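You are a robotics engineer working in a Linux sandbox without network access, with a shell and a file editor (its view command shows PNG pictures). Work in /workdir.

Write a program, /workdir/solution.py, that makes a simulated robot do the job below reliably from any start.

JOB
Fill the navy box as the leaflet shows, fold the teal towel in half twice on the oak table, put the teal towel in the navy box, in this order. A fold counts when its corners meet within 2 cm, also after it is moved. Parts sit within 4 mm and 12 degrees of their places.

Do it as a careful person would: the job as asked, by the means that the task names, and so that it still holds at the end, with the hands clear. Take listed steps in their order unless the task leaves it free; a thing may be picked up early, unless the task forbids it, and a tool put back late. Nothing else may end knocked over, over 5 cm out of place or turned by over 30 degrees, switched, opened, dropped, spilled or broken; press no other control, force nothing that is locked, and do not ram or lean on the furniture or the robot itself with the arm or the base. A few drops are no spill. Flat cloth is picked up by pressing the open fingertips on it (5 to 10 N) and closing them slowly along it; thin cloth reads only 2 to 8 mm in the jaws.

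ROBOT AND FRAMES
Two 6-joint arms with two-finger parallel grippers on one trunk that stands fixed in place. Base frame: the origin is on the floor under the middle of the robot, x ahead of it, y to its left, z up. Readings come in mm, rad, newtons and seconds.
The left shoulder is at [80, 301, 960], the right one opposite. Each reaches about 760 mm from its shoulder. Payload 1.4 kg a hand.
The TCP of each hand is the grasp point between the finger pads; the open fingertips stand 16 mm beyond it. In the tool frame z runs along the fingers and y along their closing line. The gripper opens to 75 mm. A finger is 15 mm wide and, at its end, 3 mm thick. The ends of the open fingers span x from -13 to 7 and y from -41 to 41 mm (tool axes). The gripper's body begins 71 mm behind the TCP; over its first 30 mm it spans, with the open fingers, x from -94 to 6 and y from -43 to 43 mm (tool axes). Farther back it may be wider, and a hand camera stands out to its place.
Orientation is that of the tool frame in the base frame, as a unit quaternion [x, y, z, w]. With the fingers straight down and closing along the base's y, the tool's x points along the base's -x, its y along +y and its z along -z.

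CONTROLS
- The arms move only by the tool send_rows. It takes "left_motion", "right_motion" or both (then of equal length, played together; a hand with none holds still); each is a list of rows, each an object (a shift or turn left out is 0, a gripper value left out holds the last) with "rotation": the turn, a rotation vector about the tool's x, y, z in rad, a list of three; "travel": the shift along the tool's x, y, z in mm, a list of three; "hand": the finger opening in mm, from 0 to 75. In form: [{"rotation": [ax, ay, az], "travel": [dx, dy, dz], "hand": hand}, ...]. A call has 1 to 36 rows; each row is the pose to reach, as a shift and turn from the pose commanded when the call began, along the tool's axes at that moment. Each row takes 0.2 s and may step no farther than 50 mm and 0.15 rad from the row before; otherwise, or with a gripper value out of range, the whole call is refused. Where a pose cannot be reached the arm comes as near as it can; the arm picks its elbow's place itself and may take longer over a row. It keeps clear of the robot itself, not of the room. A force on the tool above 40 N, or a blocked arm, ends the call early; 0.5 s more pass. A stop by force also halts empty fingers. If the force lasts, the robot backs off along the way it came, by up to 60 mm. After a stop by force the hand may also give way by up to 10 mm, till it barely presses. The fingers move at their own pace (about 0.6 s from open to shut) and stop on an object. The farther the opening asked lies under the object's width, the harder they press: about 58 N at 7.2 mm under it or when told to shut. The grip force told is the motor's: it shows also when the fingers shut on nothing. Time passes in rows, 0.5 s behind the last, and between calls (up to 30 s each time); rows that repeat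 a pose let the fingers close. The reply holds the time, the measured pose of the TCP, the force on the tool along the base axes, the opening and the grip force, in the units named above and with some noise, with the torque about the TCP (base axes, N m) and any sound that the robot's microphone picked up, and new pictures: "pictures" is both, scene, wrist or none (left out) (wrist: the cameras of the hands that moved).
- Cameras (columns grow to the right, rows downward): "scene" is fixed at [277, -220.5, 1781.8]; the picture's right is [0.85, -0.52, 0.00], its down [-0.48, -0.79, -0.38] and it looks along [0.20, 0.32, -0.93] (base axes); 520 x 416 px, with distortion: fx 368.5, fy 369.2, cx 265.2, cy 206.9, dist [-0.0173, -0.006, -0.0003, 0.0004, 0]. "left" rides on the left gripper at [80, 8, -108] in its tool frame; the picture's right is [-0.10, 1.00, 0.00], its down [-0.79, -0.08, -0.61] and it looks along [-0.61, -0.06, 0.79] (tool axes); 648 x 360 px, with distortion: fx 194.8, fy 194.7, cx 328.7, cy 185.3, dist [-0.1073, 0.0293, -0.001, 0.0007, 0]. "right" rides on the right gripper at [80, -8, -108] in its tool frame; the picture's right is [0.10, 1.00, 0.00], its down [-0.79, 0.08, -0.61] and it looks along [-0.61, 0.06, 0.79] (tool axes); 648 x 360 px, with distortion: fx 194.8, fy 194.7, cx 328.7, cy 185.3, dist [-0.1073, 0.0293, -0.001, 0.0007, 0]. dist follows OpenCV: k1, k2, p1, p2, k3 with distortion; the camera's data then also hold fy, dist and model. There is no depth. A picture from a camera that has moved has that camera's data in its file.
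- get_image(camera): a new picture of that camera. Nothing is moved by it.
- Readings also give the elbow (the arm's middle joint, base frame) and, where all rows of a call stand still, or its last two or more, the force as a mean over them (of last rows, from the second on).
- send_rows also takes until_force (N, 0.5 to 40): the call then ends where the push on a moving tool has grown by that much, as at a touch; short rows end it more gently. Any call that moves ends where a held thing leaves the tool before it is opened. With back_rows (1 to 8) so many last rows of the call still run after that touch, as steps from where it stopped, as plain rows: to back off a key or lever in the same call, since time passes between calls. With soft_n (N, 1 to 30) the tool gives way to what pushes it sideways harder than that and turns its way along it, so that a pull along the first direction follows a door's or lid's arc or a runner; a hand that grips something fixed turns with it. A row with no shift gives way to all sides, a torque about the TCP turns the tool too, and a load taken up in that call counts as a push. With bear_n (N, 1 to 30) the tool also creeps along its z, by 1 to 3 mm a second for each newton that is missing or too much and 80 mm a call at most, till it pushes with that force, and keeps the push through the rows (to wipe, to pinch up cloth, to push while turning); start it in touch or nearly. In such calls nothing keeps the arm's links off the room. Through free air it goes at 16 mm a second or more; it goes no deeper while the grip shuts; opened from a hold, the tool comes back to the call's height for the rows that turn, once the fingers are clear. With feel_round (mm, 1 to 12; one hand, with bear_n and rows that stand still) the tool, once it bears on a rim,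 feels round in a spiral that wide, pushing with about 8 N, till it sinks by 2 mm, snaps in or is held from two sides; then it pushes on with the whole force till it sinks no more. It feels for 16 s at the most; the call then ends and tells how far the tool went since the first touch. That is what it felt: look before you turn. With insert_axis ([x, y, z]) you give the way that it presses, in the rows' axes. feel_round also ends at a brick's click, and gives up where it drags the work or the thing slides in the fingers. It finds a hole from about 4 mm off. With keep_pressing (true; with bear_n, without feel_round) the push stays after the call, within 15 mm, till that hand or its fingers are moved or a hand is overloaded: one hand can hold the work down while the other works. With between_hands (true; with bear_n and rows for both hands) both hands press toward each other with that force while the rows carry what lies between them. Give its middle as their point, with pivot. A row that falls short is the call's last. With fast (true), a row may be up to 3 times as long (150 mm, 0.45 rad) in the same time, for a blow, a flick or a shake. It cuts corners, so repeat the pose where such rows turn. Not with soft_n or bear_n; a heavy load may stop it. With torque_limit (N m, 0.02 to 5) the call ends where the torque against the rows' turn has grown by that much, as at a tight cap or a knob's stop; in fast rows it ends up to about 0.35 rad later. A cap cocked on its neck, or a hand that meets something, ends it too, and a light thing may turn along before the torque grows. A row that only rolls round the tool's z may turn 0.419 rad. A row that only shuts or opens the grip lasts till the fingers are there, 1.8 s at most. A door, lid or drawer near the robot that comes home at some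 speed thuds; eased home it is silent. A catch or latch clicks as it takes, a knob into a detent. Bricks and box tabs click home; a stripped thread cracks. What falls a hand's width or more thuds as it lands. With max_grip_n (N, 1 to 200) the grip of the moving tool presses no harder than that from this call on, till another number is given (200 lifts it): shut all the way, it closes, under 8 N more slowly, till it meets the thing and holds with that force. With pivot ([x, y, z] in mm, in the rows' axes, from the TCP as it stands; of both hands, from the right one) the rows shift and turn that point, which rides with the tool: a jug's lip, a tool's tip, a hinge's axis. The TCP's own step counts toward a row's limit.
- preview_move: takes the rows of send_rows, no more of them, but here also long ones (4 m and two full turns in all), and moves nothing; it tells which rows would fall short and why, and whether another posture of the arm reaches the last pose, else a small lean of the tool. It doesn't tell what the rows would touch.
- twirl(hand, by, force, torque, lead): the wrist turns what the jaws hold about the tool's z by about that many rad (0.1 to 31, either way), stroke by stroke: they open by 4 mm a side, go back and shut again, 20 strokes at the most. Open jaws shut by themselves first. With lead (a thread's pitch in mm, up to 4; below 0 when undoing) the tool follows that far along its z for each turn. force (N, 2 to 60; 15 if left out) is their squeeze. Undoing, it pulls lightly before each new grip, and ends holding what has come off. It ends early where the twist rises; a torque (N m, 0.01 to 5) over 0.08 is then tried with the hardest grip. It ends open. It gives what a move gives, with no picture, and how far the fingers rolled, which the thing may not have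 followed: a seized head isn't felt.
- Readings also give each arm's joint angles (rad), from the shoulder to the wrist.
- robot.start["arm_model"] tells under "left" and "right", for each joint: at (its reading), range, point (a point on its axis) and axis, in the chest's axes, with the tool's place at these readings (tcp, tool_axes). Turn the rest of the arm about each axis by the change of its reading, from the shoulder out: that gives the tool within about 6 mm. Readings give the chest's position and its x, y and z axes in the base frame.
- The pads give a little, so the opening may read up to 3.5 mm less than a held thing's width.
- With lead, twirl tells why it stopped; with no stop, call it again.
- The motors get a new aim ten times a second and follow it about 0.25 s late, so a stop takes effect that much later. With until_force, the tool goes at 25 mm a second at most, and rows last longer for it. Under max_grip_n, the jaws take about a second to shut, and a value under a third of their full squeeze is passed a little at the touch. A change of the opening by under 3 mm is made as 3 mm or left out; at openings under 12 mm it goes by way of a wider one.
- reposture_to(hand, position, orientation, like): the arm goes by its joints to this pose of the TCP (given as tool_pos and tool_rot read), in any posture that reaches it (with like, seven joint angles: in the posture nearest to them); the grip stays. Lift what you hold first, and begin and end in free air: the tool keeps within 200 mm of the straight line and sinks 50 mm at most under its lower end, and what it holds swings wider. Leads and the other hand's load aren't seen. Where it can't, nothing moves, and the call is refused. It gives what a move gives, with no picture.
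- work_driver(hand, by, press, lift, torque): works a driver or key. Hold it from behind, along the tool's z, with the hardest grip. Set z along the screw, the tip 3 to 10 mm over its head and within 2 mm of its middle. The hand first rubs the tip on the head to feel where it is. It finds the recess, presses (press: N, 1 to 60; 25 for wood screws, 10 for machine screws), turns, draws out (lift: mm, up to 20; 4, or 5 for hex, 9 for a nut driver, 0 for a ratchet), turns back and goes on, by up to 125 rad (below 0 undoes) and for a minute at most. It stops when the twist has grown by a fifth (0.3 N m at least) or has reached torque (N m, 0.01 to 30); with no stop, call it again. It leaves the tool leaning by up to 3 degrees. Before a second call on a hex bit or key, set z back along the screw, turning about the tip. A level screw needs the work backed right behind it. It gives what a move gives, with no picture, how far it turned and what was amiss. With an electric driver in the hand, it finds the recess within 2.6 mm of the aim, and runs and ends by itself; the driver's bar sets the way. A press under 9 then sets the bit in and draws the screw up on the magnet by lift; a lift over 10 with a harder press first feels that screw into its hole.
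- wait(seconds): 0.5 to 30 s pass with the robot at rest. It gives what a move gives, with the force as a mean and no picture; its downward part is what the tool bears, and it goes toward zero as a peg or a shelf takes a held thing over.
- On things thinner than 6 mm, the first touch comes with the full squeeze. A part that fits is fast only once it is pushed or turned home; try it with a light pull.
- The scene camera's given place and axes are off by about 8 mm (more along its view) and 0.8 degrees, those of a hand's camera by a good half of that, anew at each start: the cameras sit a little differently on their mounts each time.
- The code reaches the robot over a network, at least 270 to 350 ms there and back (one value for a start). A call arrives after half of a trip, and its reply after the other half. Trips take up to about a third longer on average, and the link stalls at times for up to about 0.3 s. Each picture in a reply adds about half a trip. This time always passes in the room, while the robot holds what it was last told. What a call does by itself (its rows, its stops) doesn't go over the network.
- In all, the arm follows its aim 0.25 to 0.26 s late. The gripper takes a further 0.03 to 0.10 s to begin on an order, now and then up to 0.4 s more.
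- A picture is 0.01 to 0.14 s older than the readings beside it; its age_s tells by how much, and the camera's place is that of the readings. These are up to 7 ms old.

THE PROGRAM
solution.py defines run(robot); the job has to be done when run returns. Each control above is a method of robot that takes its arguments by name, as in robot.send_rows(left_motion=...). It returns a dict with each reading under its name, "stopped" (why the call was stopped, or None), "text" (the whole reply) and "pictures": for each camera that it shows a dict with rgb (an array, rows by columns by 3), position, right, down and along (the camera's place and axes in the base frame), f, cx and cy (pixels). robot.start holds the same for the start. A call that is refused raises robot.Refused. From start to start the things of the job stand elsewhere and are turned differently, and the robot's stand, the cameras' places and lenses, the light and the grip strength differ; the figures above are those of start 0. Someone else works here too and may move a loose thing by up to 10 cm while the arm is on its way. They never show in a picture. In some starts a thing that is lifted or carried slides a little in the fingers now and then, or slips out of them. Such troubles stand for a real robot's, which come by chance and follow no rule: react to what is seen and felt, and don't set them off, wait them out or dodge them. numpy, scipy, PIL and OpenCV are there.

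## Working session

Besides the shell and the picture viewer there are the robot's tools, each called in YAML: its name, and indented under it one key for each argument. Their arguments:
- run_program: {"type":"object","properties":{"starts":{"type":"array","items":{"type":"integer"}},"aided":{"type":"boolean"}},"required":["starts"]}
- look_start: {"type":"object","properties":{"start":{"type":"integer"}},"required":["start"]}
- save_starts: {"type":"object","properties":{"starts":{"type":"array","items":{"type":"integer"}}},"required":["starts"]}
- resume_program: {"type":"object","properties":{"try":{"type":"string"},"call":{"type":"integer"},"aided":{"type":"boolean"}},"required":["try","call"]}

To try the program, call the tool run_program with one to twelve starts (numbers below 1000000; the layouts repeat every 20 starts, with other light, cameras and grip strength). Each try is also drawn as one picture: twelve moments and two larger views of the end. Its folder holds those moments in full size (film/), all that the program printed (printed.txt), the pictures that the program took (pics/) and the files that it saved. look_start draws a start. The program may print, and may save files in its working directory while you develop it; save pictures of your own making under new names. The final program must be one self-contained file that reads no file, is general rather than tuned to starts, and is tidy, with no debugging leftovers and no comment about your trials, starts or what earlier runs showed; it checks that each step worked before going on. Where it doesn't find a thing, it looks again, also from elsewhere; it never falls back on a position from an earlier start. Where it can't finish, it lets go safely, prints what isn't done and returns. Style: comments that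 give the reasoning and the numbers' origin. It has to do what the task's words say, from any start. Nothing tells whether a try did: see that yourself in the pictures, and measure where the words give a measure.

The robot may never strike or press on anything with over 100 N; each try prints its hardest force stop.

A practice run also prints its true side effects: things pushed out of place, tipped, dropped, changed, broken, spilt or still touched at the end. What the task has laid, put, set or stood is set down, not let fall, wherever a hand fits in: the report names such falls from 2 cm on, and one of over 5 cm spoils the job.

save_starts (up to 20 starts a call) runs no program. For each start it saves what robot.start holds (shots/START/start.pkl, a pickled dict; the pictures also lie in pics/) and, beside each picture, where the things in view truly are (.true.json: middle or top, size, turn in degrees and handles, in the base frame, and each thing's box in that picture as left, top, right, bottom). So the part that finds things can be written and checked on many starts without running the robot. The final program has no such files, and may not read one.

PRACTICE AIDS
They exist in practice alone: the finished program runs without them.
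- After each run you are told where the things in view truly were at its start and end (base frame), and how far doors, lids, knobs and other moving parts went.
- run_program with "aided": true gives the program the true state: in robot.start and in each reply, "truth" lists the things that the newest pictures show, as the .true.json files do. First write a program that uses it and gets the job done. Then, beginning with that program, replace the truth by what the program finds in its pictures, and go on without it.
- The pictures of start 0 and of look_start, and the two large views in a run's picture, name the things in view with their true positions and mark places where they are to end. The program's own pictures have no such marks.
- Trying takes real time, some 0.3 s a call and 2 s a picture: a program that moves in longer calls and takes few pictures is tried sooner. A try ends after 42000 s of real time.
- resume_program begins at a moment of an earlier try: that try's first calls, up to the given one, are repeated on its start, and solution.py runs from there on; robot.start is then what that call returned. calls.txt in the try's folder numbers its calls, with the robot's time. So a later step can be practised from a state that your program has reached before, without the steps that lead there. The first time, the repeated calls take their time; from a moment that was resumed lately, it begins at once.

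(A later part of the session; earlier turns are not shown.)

run_program:
  starts: [73,74,75,76,77,78,79,80,81,82,83,84]

```text
start 73: the program ran to its end; ended at 669 s after 357 calls; force stops 0; side effects: none; picture: runs/086_start73/film.png
truly, at the start (base frame, mm): white gift ball middle [630.0, 428.0, 761.0], turned -135.0 degrees; yellow gift ball middle [341.0, 489.0, 761.0], turned 105.0 degrees; pink gift ball middle [379.0, 405.0, 773.0], turned -93.0 degrees; orange golf tee middle [344.0, 337.0, 781.0], turned -93.0 degrees; orange golf tee middle [379.0, 336.0, 781.0], turned -93.0 degrees; orange golf tee middle [415.0, 334.0, 781.0], turned -93.0 degrees; orange golf tee middle [451.0, 332.0, 781.0], turned -93.0 degrees; silver pitch repairer middle [499.0, 329.0, 782.0], turned -93.0 degrees; red ball marker middle [549.0, 326.0, 766.0], turned -93.0 degrees; teal towel middle [563.0, 71.0, 743.0], its own corners [[404.0, 256.0, 743.0], [435.0, -123.0, 743.0], [713.0, -110.0, 743.0], [682.0, 269.0, 745.0]], 100% lying open; oak table top [640.0, 50.0, 740.0], turned -90.0 degrees; navy box top [561.0, -285.0, 746.0], turned -90.0 degrees; navy box middle [500.0, -285.0, 757.0], turned -90.0 degrees; wooden stock block middle [452.0, 369.0, 751.0], turned -93.0 degrees
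truly, at the end (base frame, mm): white gift ball middle [427.0, -210.0, 777.0], turned -137.0 degrees; yellow gift ball middle [427.0, -285.0, 777.0], turned 65.0 degrees; pink gift ball middle [427.0, -360.0, 777.0], turned -163.0 degrees; orange golf tee middle [368.0, -275.0, 781.0], turned -150.0 degrees; orange golf tee middle [367.0, -245.0, 781.0], turned -142.0 degrees; orange golf tee middle [367.0, -213.0, 781.0], turned -136.0 degrees; orange golf tee middle [369.0, -181.0, 781.0], turned -124.0 degrees; silver pitch repairer middle [367.0, -317.0, 782.0], turned -90.0 degrees; red ball marker middle [368.0, -371.0, 766.0], turned -90.0 degrees; teal towel middle [554.0, -290.0, 759.0], its own corners [[471.0, -211.0, 754.0], [471.0, -213.0, 766.0], [471.0, -220.0, 772.0], [477.0, -221.0, 749.0]], 27% lying open; oak table top [640.0, 50.0, 740.0], turned -90.0 degrees; navy box top [561.0, -285.0, 746.0], turned -90.0 degrees; wooden stock block middle [453.0, 370.0, 751.0], turned -93.0 degrees; navy box middle [500.0, -285.0, 757.0], turned -90.0 degrees
Done.

start 74: the program ran to its end; ended at 725 s after 394 calls; force stops 0; side effects: none; picture: runs/086_start74/film.png
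truly, at the start (base frame, mm): white gift ball middle [672.0, 378.0, 761.0], turned -27.0 degrees; yellow gift ball middle [424.0, 549.0, 761.0], turned -74.0 degrees; pink gift ball middle [599.0, 331.0, 761.0], turned 121.0 degrees; orange golf tee middle [319.0, 345.0, 781.0], turned -90.0 degrees; orange golf tee middle [354.0, 346.0, 781.0], turned -90.0 degrees; orange golf tee middle [390.0, 346.0, 781.0], turned -90.0 degrees; orange golf tee middle [426.0, 346.0, 781.0], turned -90.0 degrees; silver pitch repairer middle [474.0, 345.0, 782.0], turned -90.0 degrees; red ball marker middle [524.0, 345.0, 766.0], turned -90.0 degrees; teal towel middle [508.0, 72.0, 743.0], its own corners [[360.0, 267.0, 743.0], [368.0, -114.0, 743.0], [647.0, -118.0, 743.0], [638.0, 263.0, 745.0]], 100% lying open; oak table top [590.0, 50.0, 740.0], turned -90.0 degrees; navy box top [511.0, -285.0, 746.0], turned -90.0 degrees; wooden stock block middle [425.0, 382.0, 751.0], turned -90.0 degrees; navy box middle [450.0, -285.0, 757.0], turned -90.0 degrees
truly, at the end (base frame, mm): white gift ball middle [377.0, -210.0, 777.0], turned 13.0 degrees; yellow gift ball middle [377.0, -285.0, 777.0], turned 108.0 degrees; pink gift ball middle [377.0, -360.0, 777.0], turned -38.0 degrees; orange golf tee middle [317.0, -276.0, 781.0], turned -131.0 degrees; orange golf tee middle [318.0, -244.0, 781.0], turned -114.0 degrees; orange golf tee middle [318.0, -214.0, 781.0], turned -107.0 degrees; orange golf tee middle [317.0, -181.0, 781.0], turned -99.0 degrees; silver pitch repairer middle [317.0, -317.0, 782.0], turned -90.0 degrees; red ball marker middle [317.0, -372.0, 766.0], turned -91.0 degrees; teal towel middle [521.0, -294.0, 759.0], its own corners [[461.0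, -190.0, 755.0], [470.0, -199.0, 766.0], [478.0, -199.0, 774.0], [462.0, -201.0, 749.0]], 27% lying open; oak table top [590.0, 50.0, 740.0], turned -90.0 degrees; navy box top [511.0, -285.0, 746.0], turned -90.0 degrees; wooden stock block middle [423.0, 383.0, 751.0], turned -90.0 degrees; navy box middle [450.0, -285.0, 757.0], turned -90.0 degrees
Done.

start 75: the program ran to its end; ended at 715 s after 366 calls; force stops 0; side effects: none; picture: runs/086_start75/film.png
truly, at the start (base frame, mm): white gift ball middle [537.0, 347.0, 761.0], turned 102.0 degrees; yellow gift ball middle [559.0, 453.0, 761.0], turned 8.0 degrees; pink gift ball middle [316.0, 575.0, 761.0], turned -87.0 degrees; orange golf tee middle [269.0, 395.0, 781.0], turned -90.0 degrees; orange golf tee middle [304.0, 396.0, 781.0], turned -90.0 degrees; orange golf tee middle [340.0, 396.0, 781.0], turned -90.0 degrees; orange golf tee middle [376.0, 396.0, 781.0], turned -90.0 degrees; silver pitch repairer middle [424.0, 395.0, 782.0], turned -90.0 degrees; red ball marker middle [474.0, 395.0, 766.0], turned -90.0 degrees; teal towel middle [432.0, 142.0, 743.0], its own corners [[287.0, 339.0, 743.0], [290.0, -42.0, 743.0], [568.0, -50.0, 743.0], [565.0, 331.0, 745.0]], 100% lying open; oak table top [540.0, 100.0, 740.0], turned -90.0 degrees; navy box top [461.0, -235.0, 746.0], turned -90.0 degrees; wooden stock block middle [375.0, 432.0, 751.0], turned -90.0 degrees; navy box middle [400.0, -235.0, 757.0], turned -90.0 degrees; leaflet middle [690.0, 87.0, 873.0], turned -89.0 degrees
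truly, at the end (base frame, mm): white gift ball middle [327.0, -160.0, 777.0], turned -44.0 degrees; yellow gift ball middle [327.0, -235.0, 777.0], turned -165.0 degrees; pink gift ball middle [327.0, -310.0, 777.0], turned 54.0 degrees; orange golf tee middle [267.0, -226.0, 781.0], turned -73.0 degrees; orange golf tee middle [269.0, -195.0, 781.0], turned -121.0 degrees; orange golf tee middle [269.0, -164.0, 781.0], turned -104.0 degrees; orange golf tee middle [267.0, -131.0, 781.0], turned -125.0 degrees; silver pitch repairer middle [268.0, -267.0, 782.0], turned -90.0 degrees; red ball marker middle [267.0, -321.0, 766.0], turned -90.0 degrees; teal towel middle [466.0, -242.0, 759.0], its own corners [[398.0, -148.0, 754.0], [397.0, -150.0, 766.0], [395.0, -162.0, 772.0], [402.0, -159.0, 749.0]], 27% lying open; oak table top [540.0, 100.0, 740.0], turned -90.0 degrees; navy box top [461.0, -235.0, 746.0], turned -90.0 degrees; wooden stock block middle [375.0, 435.0, 751.0], turned -90.0 degrees; navy box middle [400.0, -235.0, 757.0], turned -90.0 degrees
Done.

start 76: the program ran to its end; ended at 700 s after 390 calls; force stops 0; side effects: none; picture: runs/086_start76/film.png
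truly, at the start (base frame, mm): white gift ball middle [693.0, 350.0, 761.0], turned -152.0 degrees; yellow gift ball middle [616.0, 491.0, 761.0], turned 177.0 degrees; pink gift ball middle [372.0, 510.0, 761.0], turned -47.0 degrees; orange golf tee middle [319.0, 345.0, 781.0], turned -90.0 degrees; orange golf tee middle [354.0, 346.0, 781.0], turned -90.0 degrees; orange golf tee middle [390.0, 346.0, 781.0], turned -90.0 degrees; orange golf tee middle [426.0, 346.0, 781.0], turned -90.0 degrees; silver pitch repairer middle [474.0, 345.0, 782.0], turned -90.0 degrees; red ball marker middle [524.0, 345.0, 766.0], turned -90.0 degrees; teal towel middle [473.0, 55.0, 743.0], its own corners [[328.0, 252.0, 743.0], [331.0, -129.0, 743.0], [609.0, -137.0, 743.0], [606.0, 244.0, 745.0]], 100% lying open; oak table top [590.0, 50.0, 740.0], turned -90.0 degrees; navy box top [511.0, -285.0, 746.0], turned -90.0 degrees; wooden stock block middle [425.0, 382.0, 751.0], turned -90.0 degrees; navy box middle [450.0, -285.0, 757.0], turned -90.0 degrees
truly, at the end (base frame, mm): white gift ball middle [377.0, -210.0, 777.0], turned 95.0 degrees; yellow gift ball middle [377.0, -285.0, 777.0], turned 26.0 degrees; pink gift ball middle [377.0, -360.0, 777.0], turned 121.0 degrees; orange golf tee middle [319.0, -276.0, 781.0], turned -132.0 degrees; orange golf tee middle [317.0, -243.0, 781.0], turned -121.0 degrees; orange golf tee middle [318.0, -213.0, 781.0], turned -108.0 degrees; orange golf tee middle [319.0, -181.0, 781.0], turned -102.0 degrees; silver pitch repairer middle [318.0, -318.0, 782.0], turned -90.0 degrees; red ball marker middle [317.0, -371.0, 766.0], turned -90.0 degrees; teal towel middle [501.0, -293.0, 759.0], its own corners [[419.0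, -211.0, 755.0], [422.0, -212.0, 765.0], [423.0, -220.0, 772.0], [424.0, -220.0, 749.0]], 27% lying open; oak table top [590.0, 50.0, 740.0], turned -90.0 degrees; navy box top [511.0, -285.0, 746.0], turned -90.0 degrees; wooden stock block middle [424.0, 384.0, 751.0], turned -90.0 degrees; navy box middle [450.0, -285.0, 757.0], turned -90.0 degrees
Done.

start 77: the program ran to its end; ended at 711 s after 380 calls; force stops 0; side effects: none; picture: runs/086_start77/film.png
truly, at the start (base frame, mm): white gift ball middle [366.0, 292.0, 761.0], turned -100.0 degrees; yellow gift ball middle [589.0, 487.0, 761.0], turned 61.0 degrees; pink gift ball middle [456.0, 527.0, 761.0], turned -142.0 degrees; orange golf tee middle [443.0, 314.0, 781.0], turned -85.0 degrees; orange golf tee middle [478.0, 318.0, 781.0], turned -85.0 degrees; orange golf tee middle [514.0, 321.0, 781.0], turned -85.0 degrees; orange golf tee middle [550.0, 324.0, 781.0], turned -85.0 degrees; silver pitch repairer middle [597.0, 327.0, 782.0], turned -85.0 degrees; red ball marker middle [647.0, 331.0, 766.0], turned -85.0 degrees; teal towel middle [576.0, 66.0, 743.0], its own corners [[437.0, 267.0, 743.0], [428.0, -114.0, 743.0], [706.0, -130.0, 743.0], [715.0, 251.0, 745.0]], 100% lying open; oak table top [690.0, 50.0, 740.0], turned -90.0 degrees; navy box top [611.0, -285.0, 746.0], turned -90.0 degrees; navy box middle [550.0, -285.0, 757.0], turned -90.0 degrees; wooden stock block middle [545.0, 360.0, 751.0], turned -85.0 degrees
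truly, at the end (base frame, mm): white gift ball middle [477.0, -210.0, 777.0], turned -147.0 degrees; yellow gift ball middle [477.0, -285.0, 777.0], turned 54.0 degrees; pink gift ball middle [477.0, -360.0, 777.0], turned 169.0 degrees; orange golf tee middle [417.0, -274.0, 781.0], turned -150.0 degrees; orange golf tee middle [418.0, -244.0, 781.0], turned -145.0 degrees; orange golf tee middle [419.0, -215.0, 781.0], turned -135.0 degrees; orange golf tee middle [418.0, -183.0, 781.0], turned -127.0 degrees; silver pitch repairer middle [418.0, -318.0, 782.0], turned -90.0 degrees; red ball marker middle [418.0, -372.0, 766.0], turned -90.0 degrees; teal towel middle [610.0, -301.0, 759.0], its own corners [[545.0, -217.0, 754.0], [533.0, -215.0, 764.0], [528.0, -218.0, 769.0], [549.0, -223.0, 749.0]], 28% lying open; oak table top [690.0, 50.0, 740.0], turned -90.0 degrees; navy box top [611.0, -285.0, 746.0], turned -90.0 degrees; wooden stock block middle [542.0, 363.0, 751.0], turned -85.0 degrees; navy box middle [550.0, -285.0, 757.0], turned -90.0 degrees
Done.

start 78: the program ran to its end; ended at 688 s after 372 calls; force stops 0; side effects: none; picture: runs/086_start78/film.png
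truly, at the start (base frame, mm): white gift ball middle [493.0, 465.0, 761.0], turned 170.0 degrees; yellow gift ball middle [663.0, 346.0, 761.0], turned 80.0 degrees; pink gift ball middle [360.0, 454.0, 761.0], turned -113.0 degrees; orange golf tee middle [369.0, 295.0, 781.0], turned -90.0 degrees; orange golf tee middle [404.0, 296.0, 781.0], turned -90.0 degrees; orange golf tee middle [440.0, 296.0, 781.0], turned -90.0 degrees; orange golf tee middle [476.0, 296.0, 781.0], turned -90.0 degrees; silver pitch repairer middle [524.0, 295.0, 782.0], turned -90.0 degrees; red ball marker middle [574.0, 295.0, 766.0], turned -90.0 degrees; teal towel middle [468.0, 21.0, 743.0], its own corners [[301.0, 200.0, 743.0], [348.0, -178.0, 743.0], [626.0, -153.0, 743.0], [578.0, 224.0, 745.0]], 100% lying open; oak table top [640.0, 0.0, 740.0], turned -90.0 degrees; navy box top [561.0, -335.0, 746.0], turned -90.0 degrees; wooden stock block middle [475.0, 332.0, 751.0], turned -90.0 degrees; navy box middle [500.0, -335.0, 757.0], turned -90.0 degrees
truly, at the end (base frame, mm): white gift ball middle [427.0, -260.0, 777.0], turned -34.0 degrees; yellow gift ball middle [427.0, -335.0, 777.0], turned -71.0 degrees; pink gift ball middle [427.0, -410.0, 777.0], turned 59.0 degrees; orange golf tee middle [369.0, -326.0, 781.0], turned -137.0 degrees; orange golf tee middle [367.0, -293.0, 781.0], turned -123.0 degrees; orange golf tee middle [367.0, -263.0, 781.0], turned -113.0 degrees; orange golf tee middle [367.0, -231.0, 781.0], turned -106.0 degrees; silver pitch repairer middle [368.0, -367.0, 782.0], turned -90.0 degrees; red ball marker middle [368.0, -421.0, 766.0], turned -90.0 degrees; teal towel middle [551.0, -346.0, 759.0], its own corners [[464.0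, -270.0, 754.0], [464.0, -281.0, 765.0], [470.0, -276.0, 772.0], [471.0, -278.0, 749.0]], 27% lying open; oak table top [640.0, 0.0, 740.0], turned -90.0 degrees; navy box top [561.0, -335.0, 746.0], turned -90.0 degrees; navy box middle [500.0, -335.0, 757.0], turned -90.0 degrees; wooden stock block middle [472.0, 334.0, 751.0], turned -90.0 degrees
Done.

start 79: the program ran to its end; ended at 699 s after 374 calls; force stops 0; side effects: none; picture: runs/086_start79/film.png
truly, at the start (base frame, mm): white gift ball middle [636.0, 490.0, 761.0], turned 135.0 degrees; yellow gift ball middle [420.0, 573.0, 761.0], turned -119.0 degrees; pink gift ball middle [538.0, 363.0, 761.0], turned -115.0 degrees; orange golf tee middle [230.0, 382.0, 781.0], turned -87.0 degrees; orange golf tee middle [265.0, 385.0, 781.0], turned -87.0 degrees; orange golf tee middle [301.0, 387.0, 781.0], turned -87.0 degrees; orange golf tee middle [337.0, 388.0, 781.0], turned -87.0 degrees; silver pitch repairer middle [385.0, 390.0, 782.0], turned -87.0 degrees; red ball marker middle [435.0, 392.0, 766.0], turned -87.0 degrees; teal towel middle [389.0, 139.0, 743.0], its own corners [[238.0, 331.0, 743.0], [253.0, -49.0, 743.0], [531.0, -48.0, 743.0], [516.0, 332.0, 745.0]], 100% lying open; oak table top [540.0, 100.0, 740.0], turned -90.0 degrees; navy box top [461.0, -235.0, 746.0], turned -90.0 degrees; wooden stock block middle [334.0, 425.0, 751.0], turned -87.0 degrees; navy box middle [400.0, -235.0, 757.0], turned -90.0 degrees
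truly, at the end (base frame, mm): white gift ball middle [327.0, -160.0, 777.0], turned -3.0 degrees; yellow gift ball middle [327.0, -235.0, 777.0], turned 80.0 degrees; pink gift ball middle [327.0, -310.0, 777.0], turned 97.0 degrees; orange golf tee middle [267.0, -224.0, 781.0], turned -81.0 degrees; orange golf tee middle [269.0, -193.0, 781.0], turned -155.0 degrees; orange golf tee middle [268.0, -163.0, 781.0], turned -114.0 degrees; orange golf tee middle [268.0, -132.0, 781.0], turned -109.0 degrees; silver pitch repairer middle [267.0, -267.0, 782.0], turned -90.0 degrees; red ball marker middle [267.0, -321.0, 766.0], turned -90.0 degrees; teal towel middle [453.0, -242.0, 759.0], its own corners [[371.0, -162.0, 754.0], [369.0, -166.0, 766.0], [370.0, -172.0, 770.0], [374.0, -171.0, 749.0]], 27% lying open; oak table top [540.0, 100.0, 740.0], turned -90.0 degrees; navy box top [461.0, -235.0, 746.0], turned -90.0 degrees; wooden stock block middle [334.0, 424.0, 751.0], turned -87.0 degrees; navy box middle [400.0, -235.0, 757.0], turned -90.0 degrees
Done.

start 80: the program ran to its end; ended at 695 s after 375 calls; force stops 0; side effects: none; picture: runs/086_start80/film.png
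truly, at the start (base frame, mm): white gift ball middle [735.0, 385.0, 761.0], turned 12.0 degrees; yellow gift ball middle [394.0, 487.0, 761.0], turned -163.0 degrees; pink gift ball middle [489.0, 522.0, 761.0], turned -95.0 degrees; orange golf tee middle [384.0, 335.0, 781.0], turned -91.0 degrees; orange golf tee middle [419.0, 336.0, 781.0], turned -91.0 degrees; orange golf tee middle [455.0, 335.0, 781.0], turned -91.0 degrees; orange golf tee middle [491.0, 335.0, 781.0], turned -91.0 degrees; silver pitch repairer middle [539.0, 333.0, 782.0], turned -91.0 degrees; red ball marker middle [589.0, 333.0, 766.0], turned -91.0 degrees; teal towel middle [502.0, 53.0, 743.0], its own corners [[360.0, 252.0, 743.0], [357.0, -129.0, 743.0], [635.0, -141.0, 743.0], [638.0, 240.0, 745.0]], 100% lying open; oak table top [690.0, 50.0, 740.0], turned -90.0 degrees; navy box top [611.0, -285.0, 746.0], turned -90.0 degrees; wooden stock block middle [491.0, 372.0, 751.0], turned -91.0 degrees; navy box middle [550.0, -285.0, 757.0], turned -90.0 degrees
truly, at the end (base frame, mm): white gift ball middle [477.0, -210.0, 777.0], turned -122.0 degrees; yellow gift ball middle [477.0, -285.0, 777.0], turned 28.0 degrees; pink gift ball middle [477.0, -360.0, 777.0], turned 87.0 degrees; orange golf tee middle [419.0, -274.0, 781.0], turned -126.0 degrees; orange golf tee middle [419.0, -244.0, 781.0], turned -119.0 degrees; orange golf tee middle [417.0, -213.0, 781.0], turned -111.0 degrees; orange golf tee middle [419.0, -181.0, 781.0], turned -105.0 degrees; silver pitch repairer middle [417.0, -318.0, 782.0], turned -90.0 degrees; red ball marker middle [417.0, -373.0, 766.0], turned -90.0 degrees; teal towel middle [608.0, -298.0, 759.0], its own corners [[533.0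, -215.0, 755.0], [528.0, -216.0, 767.0], [531.0, -220.0, 772.0], [538.0, -223.0, 749.0]], 27% lying open; oak table top [690.0, 50.0, 740.0], turned -90.0 degrees; navy box top [611.0, -285.0, 746.0], turned -90.0 degrees; wooden stock block middle [488.0, 372.0, 751.0], turned -90.0 degrees; navy box middle [550.0, -285.0, 757.0], turned -90.0 degrees
Done.

start 81: the program ran to its end; ended at 733 s after 374 calls; force stops 0; side effects: none; picture: runs/086_start81/film.png
truly, at the start (base frame, mm): white gift ball middle [305.0, 432.0, 761.0], turned 110.0 degrees; yellow gift ball middle [629.0, 479.0, 761.0], turned 8.0 degrees; pink gift ball middle [480.0, 465.0, 773.0], turned -180.0 degrees; orange golf tee middle [369.0, 395.0, 781.0], turned -90.0 degrees; orange golf tee middle [404.0, 396.0, 781.0], turned -90.0 degrees; orange golf tee middle [440.0, 396.0, 781.0], turned -90.0 degrees; orange golf tee middle [476.0, 396.0, 781.0], turned -90.0 degrees; silver pitch repairer middle [524.0, 395.0, 782.0], turned -90.0 degrees; red ball marker middle [574.0, 395.0, 766.0], turned -90.0 degrees; teal towel middle [525.0, 139.0, 743.0], its own corners [[379.0, 335.0, 743.0], [383.0, -45.0, 743.0], [662.0, -53.0, 743.0], [658.0, 328.0, 745.0]], 100% lying open; oak table top [640.0, 100.0, 740.0], turned -90.0 degrees; navy box top [561.0, -235.0, 746.0], turned -90.0 degrees; navy box middle [500.0, -235.0, 757.0], turned -90.0 degrees; wooden stock block middle [475.0, 432.0, 751.0], turned -90.0 degrees
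truly, at the end (base frame, mm): white gift ball middle [427.0, -160.0, 777.0], turned -41.0 degrees; yellow gift ball middle [427.0, -235.0, 777.0], turned -142.0 degrees; pink gift ball middle [427.0, -310.0, 777.0], turned 49.0 degrees; orange golf tee middle [368.0, -226.0, 781.0], turned -124.0 degrees; orange golf tee middle [368.0, -194.0, 781.0], turned -118.0 degrees; orange golf tee middle [368.0, -164.0, 781.0], turned -110.0 degrees; orange golf tee middle [369.0, -131.0, 781.0], turned -103.0 degrees; silver pitch repairer middle [368.0, -267.0, 782.0], turned -90.0 degrees; red ball marker middle [368.0, -323.0, 766.0], turned -88.0 degrees; teal towel middle [557.0, -241.0, 759.0], its own corners [[473.0, -163.0, 754.0], [471.0, -163.0, 766.0], [481.0, -169.0, 772.0], [479.0, -171.0, 749.0]], 27% lying open; oak table top [640.0, 100.0, 740.0], turned -90.0 degrees; navy box top [561.0, -235.0, 746.0], turned -90.0 degrees; wooden stock block middle [473.0, 434.0, 751.0], turned -90.0 degrees; navy box middle [500.0, -235.0, 757.0], turned -90.0 degrees
Done.

start 82: the program ran to its end; ended at 688 s after 366 calls; force stops 0; side effects: none; picture: runs/086_start82/film.png
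truly, at the start (base frame, mm): white gift ball middle [267.0, 434.0, 761.0], turned -61.0 degrees; yellow gift ball middle [591.0, 507.0, 761.0], turned -176.0 degrees; pink gift ball middle [338.0, 549.0, 761.0], turned 150.0 degrees; orange golf tee middle [350.0, 322.0, 781.0], turned -92.0 degrees; orange golf tee middle [386.0, 322.0, 781.0], turned -92.0 degrees; orange golf tee middle [421.0, 321.0, 781.0], turned -92.0 degrees; orange golf tee middle [458.0, 319.0, 781.0], turned -92.0 degrees; silver pitch repairer middle [505.0, 317.0, 782.0], turned -92.0 degrees; red ball marker middle [556.0, 316.0, 766.0], turned -92.0 degrees; teal towel middle [381.0, 89.0, 743.0], its own corners [[245.0, 293.0, 743.0], [230.0, -88.0, 743.0], [508.0, -109.0, 743.0], [523.0, 271.0, 745.0]], 100% lying open; oak table top [540.0, 50.0, 740.0], turned -90.0 degrees; navy box top [461.0, -285.0, 746.0], turned -90.0 degrees; navy box middle [400.0, -285.0, 757.0], turned -90.0 degrees; wooden stock block middle [457.0, 356.0, 751.0], turned -92.0 degrees
truly, at the end (base frame, mm): white gift ball middle [327.0, -210.0, 777.0], turned 129.0 degrees; yellow gift ball middle [327.0, -285.0, 777.0], turned 37.0 degrees; pink gift ball middle [327.0, -360.0, 777.0], turned -28.0 degrees; orange golf tee middle [267.0, -274.0, 781.0], turned -79.0 degrees; orange golf tee middle [269.0, -243.0, 781.0], turned -130.0 degrees; orange golf tee middle [268.0, -213.0, 781.0], turned -118.0 degrees; orange golf tee middle [268.0, -182.0, 781.0], turned -110.0 degrees; silver pitch repairer middle [268.0, -317.0, 782.0], turned -90.0 degrees; red ball marker middle [268.0, -372.0, 766.0], turned -90.0 degrees; teal towel middle [463.0, -295.0, 759.0], its own corners [[389.0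, -206.0, 754.0], [395.0, -205.0, 767.0], [386.0, -213.0, 771.0], [392.0, -217.0, 749.0]], 27% lying open; oak table top [540.0, 50.0, 740.0], turned -90.0 degrees; navy box top [461.0, -285.0, 746.0], turned -90.0 degrees; navy box middle [400.0, -285.0, 757.0], turned -90.0 degrees; wooden stock block middle [457.0, 359.0, 751.0], turned -92.0 degrees
Done.

start 83: the program ran to its end; ended at 708 s after 372 calls; force stops 0; side effects: none; picture: runs/086_start83/film.png
truly, at the start (base frame, mm): white gift ball middle [634.0, 341.0, 761.0], turned -126.0 degrees; yellow gift ball middle [635.0, 433.0, 761.0], turned 81.0 degrees; pink gift ball middle [538.0, 486.0, 761.0], turned 173.0 degrees; orange golf tee middle [349.0, 337.0, 781.0], turned -92.0 degrees; orange golf tee middle [384.0, 337.0, 781.0], turned -92.0 degrees; orange golf tee middle [420.0, 335.0, 781.0], turned -92.0 degrees; orange golf tee middle [456.0, 334.0, 781.0], turned -92.0 degrees; silver pitch repairer middle [504.0, 331.0, 782.0], turned -92.0 degrees; red ball marker middle [554.0, 329.0, 766.0], turned -92.0 degrees; teal towel middle [476.0, 81.0, 743.0], its own corners [[322.0, 271.0, 743.0], [342.0, -109.0, 743.0], [620.0, -105.0, 743.0], [601.0, 275.0, 745.0]], 100% lying open; oak table top [640.0, 50.0, 740.0], turned -90.0 degrees; navy box top [561.0, -285.0, 746.0], turned -90.0 degrees; navy box middle [500.0, -285.0, 757.0], turned -90.0 degrees; wooden stock block middle [457.0, 370.0, 751.0], turned -92.0 degrees
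truly, at the end (base frame, mm): white gift ball middle [427.0, -210.0, 777.0], turned 97.0 degrees; yellow gift ball middle [427.0, -285.0, 777.0], turned -73.0 degrees; pink gift ball middle [427.0, -360.0, 777.0], turned -5.0 degrees; orange golf tee middle [367.0, -274.0, 781.0], turned -132.0 degrees; orange golf tee middle [368.0, -244.0, 781.0], turned -119.0 degrees; orange golf tee middle [369.0, -212.0, 781.0], turned -111.0 degrees; orange golf tee middle [366.0, -181.0, 781.0], turned -105.0 degrees; silver pitch repairer middle [368.0, -318.0, 782.0], turned -91.0 degrees; red ball marker middle [367.0, -373.0, 766.0], turned -90.0 degrees; teal towel middle [565.0, -296.0, 759.0], its own corners [[492.0, -206.0, 754.0], [493.0, -209.0, 766.0], [496.0, -212.0, 772.0], [493.0, -217.0, 749.0]], 27% lying open; oak table top [640.0, 50.0, 740.0], turned -90.0 degrees; navy box top [561.0, -285.0, 746.0], turned -90.0 degrees; wooden stock block middle [456.0, 373.0, 751.0], turned -92.0 degrees; navy box middle [500.0, -285.0, 757.0], turned -90.0 degrees
Done.

start 84: the program ran to its end; ended at 802 s after 414 calls; force stops 0; side effects: none; picture: runs/086_start84/film.png
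truly, at the start (base frame, mm): white gift ball middle [363.0, 558.0, 761.0], turned 81.0 degrees; yellow gift ball middle [232.0, 397.0, 761.0], turned -93.0 degrees; pink gift ball middle [465.0, 548.0, 761.0], turned 68.0 degrees; orange golf tee middle [297.0, 391.0, 781.0], turned -98.0 degrees; orange golf tee middle [332.0, 387.0, 781.0], turned -98.0 degrees; orange golf tee middle [368.0, 383.0, 781.0], turned -98.0 degrees; orange golf tee middle [403.0, 378.0, 781.0], turned -98.0 degrees; silver pitch repairer middle [451.0, 370.0, 782.0], turned -98.0 degrees; red ball marker middle [500.0, 364.0, 766.0], turned -98.0 degrees; teal towel middle [363.0, 115.0, 743.0], its own corners [[207.0, 303.0, 743.0], [231.0, -76.0, 743.0], [510.0, -69.0, 743.0], [485.0, 311.0, 745.0]], 100% lying open; oak table top [540.0, 100.0, 740.0], turned -90.0 degrees; navy box top [461.0, -235.0, 746.0], turned -90.0 degrees; wooden stock block middle [407.0, 414.0, 751.0], turned -98.0 degrees; navy box middle [400.0, -235.0, 757.0], turned -90.0 degrees; leaflet middle [702.0, 101.0, 873.0], turned -86.0 degrees
truly, at the end (base frame, mm): white gift ball middle [327.0, -160.0, 777.0], turned -80.0 degrees; yellow gift ball middle [327.0, -235.0, 777.0], turned 111.0 degrees; pink gift ball middle [327.0, -310.0, 777.0], turned -107.0 degrees; orange golf tee middle [268.0, -225.0, 781.0], turned -77.0 degrees; orange golf tee middle [269.0, -193.0, 781.0], turned -96.0 degrees; orange golf tee middle [269.0, -162.0, 781.0], turned -119.0 degrees; orange golf tee middle [268.0, -132.0, 781.0], turned -109.0 degrees; silver pitch repairer middle [268.0, -268.0, 782.0], turned -90.0 degrees; red ball marker middle [268.0, -321.0, 766.0], turned -90.0 degrees; teal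 towel middle [454.0, -242.0, 759.0], its own corners [[371.0, -164.0, 754.0], [374.0, -162.0, 767.0], [373.0, -171.0, 771.0], [375.0, -169.0, 749.0]], 27% lying open; oak table top [540.0, 100.0, 740.0], turned -90.0 degrees; navy box top [461.0, -235.0, 746.0], turned -90.0 degrees; wooden stock block middle [406.0, 415.0, 751.0], turned -98.0 degrees; navy box middle [400.0, -235.0, 757.0], turned -90.0 degrees
Done.
```

```bash
cd /workdir && ls runs | tail -15 && wc -l solution.py && ls src dev
```

```text
085_start66
085_start70
085_start72
086_start73
086_start74
086_start75
086_start76
086_start77
086_start78
086_start79
086_start80
086_start81
086_start82
086_start83
086_start84
2419 solution.py
dev:
b.sh
base0.py
bedlean.py
bend.py
bend2.py
bend3.py
blkposes.pkl
build.py
calls.py
cam0.py
col.py
drag.py
ed.py
fit0.py
fit1.py
fit2.py
flip.py
flip2.py
fr.py
g.sh
held.py
ideal.py
kin0.py
lag.py
leaf.py
lib.py
mid.py
mid2.py
mid3.py
mont.py
o.sh
pics.py
pinch2.py
rep.py
show.py
stiff.py
summ.py
t.sh
t_ball.py
t_dry.py
t_find.py
t_plan.py
t_survey.py
t_towel.py
tips0.py
tips1.py
tv.sh
tw.sh
two.py
wrap.py
x.py

src:
00_head.py
10_geometry.py
20_view.py
25_things.py
30_survey.py
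35_find.py
40_rig.py
50_bench.py
60_balls.py
65_parts.py
70_block.py
75_cloth.py
80_towel.py
90_run.py
```

```bash
cd /workdir && ls runs/086_start77 && cat runs/086_start77/printed.txt | head -30 && head -20 runs/086_start77/calls.txt | cut -c1-250 && for d in runs/086_*; do echo $d $(wc -l < $d/calls.txt) $(cat $d/printed.txt | tr '\n' '|' | cut -c1-300); done
```

```text
calls.txt
film
film.png
pics
printed.txt
solution.py
Done.
1 3.9 s send_rows
2 4.2 s get_image
3 8.4 s send_rows
4 8.8 s get_image
5 13.3 s send_rows
6 13.6 s get_image
7 19.1 s send_rows
8 19.4 s get_image
9 23.8 s send_rows
10 24.1 s get_image
11 27.6 s send_rows
12 27.9 s get_image
13 29.9 s send_rows
14 30.2 s get_image
15 35.8 s send_rows
16 38.9 s send_rows
17 39.2 s get_image
18 43.4 s send_rows
19 43.9 s get_image
20 49.2 s send_rows
runs/086_start73 357 Done.|
runs/086_start74 394 Done.|
runs/086_start75 366 Done.|
runs/086_start76 390 Done.|
runs/086_start77 380 Done.|
runs/086_start78 372 Done.|
runs/086_start79 374 Done.|
runs/086_start80 375 Done.|
runs/086_start81 374 Done.|
runs/086_start82 366 Done.|
runs/086_start83 372 Done.|
runs/086_start84 414 Done.|
```

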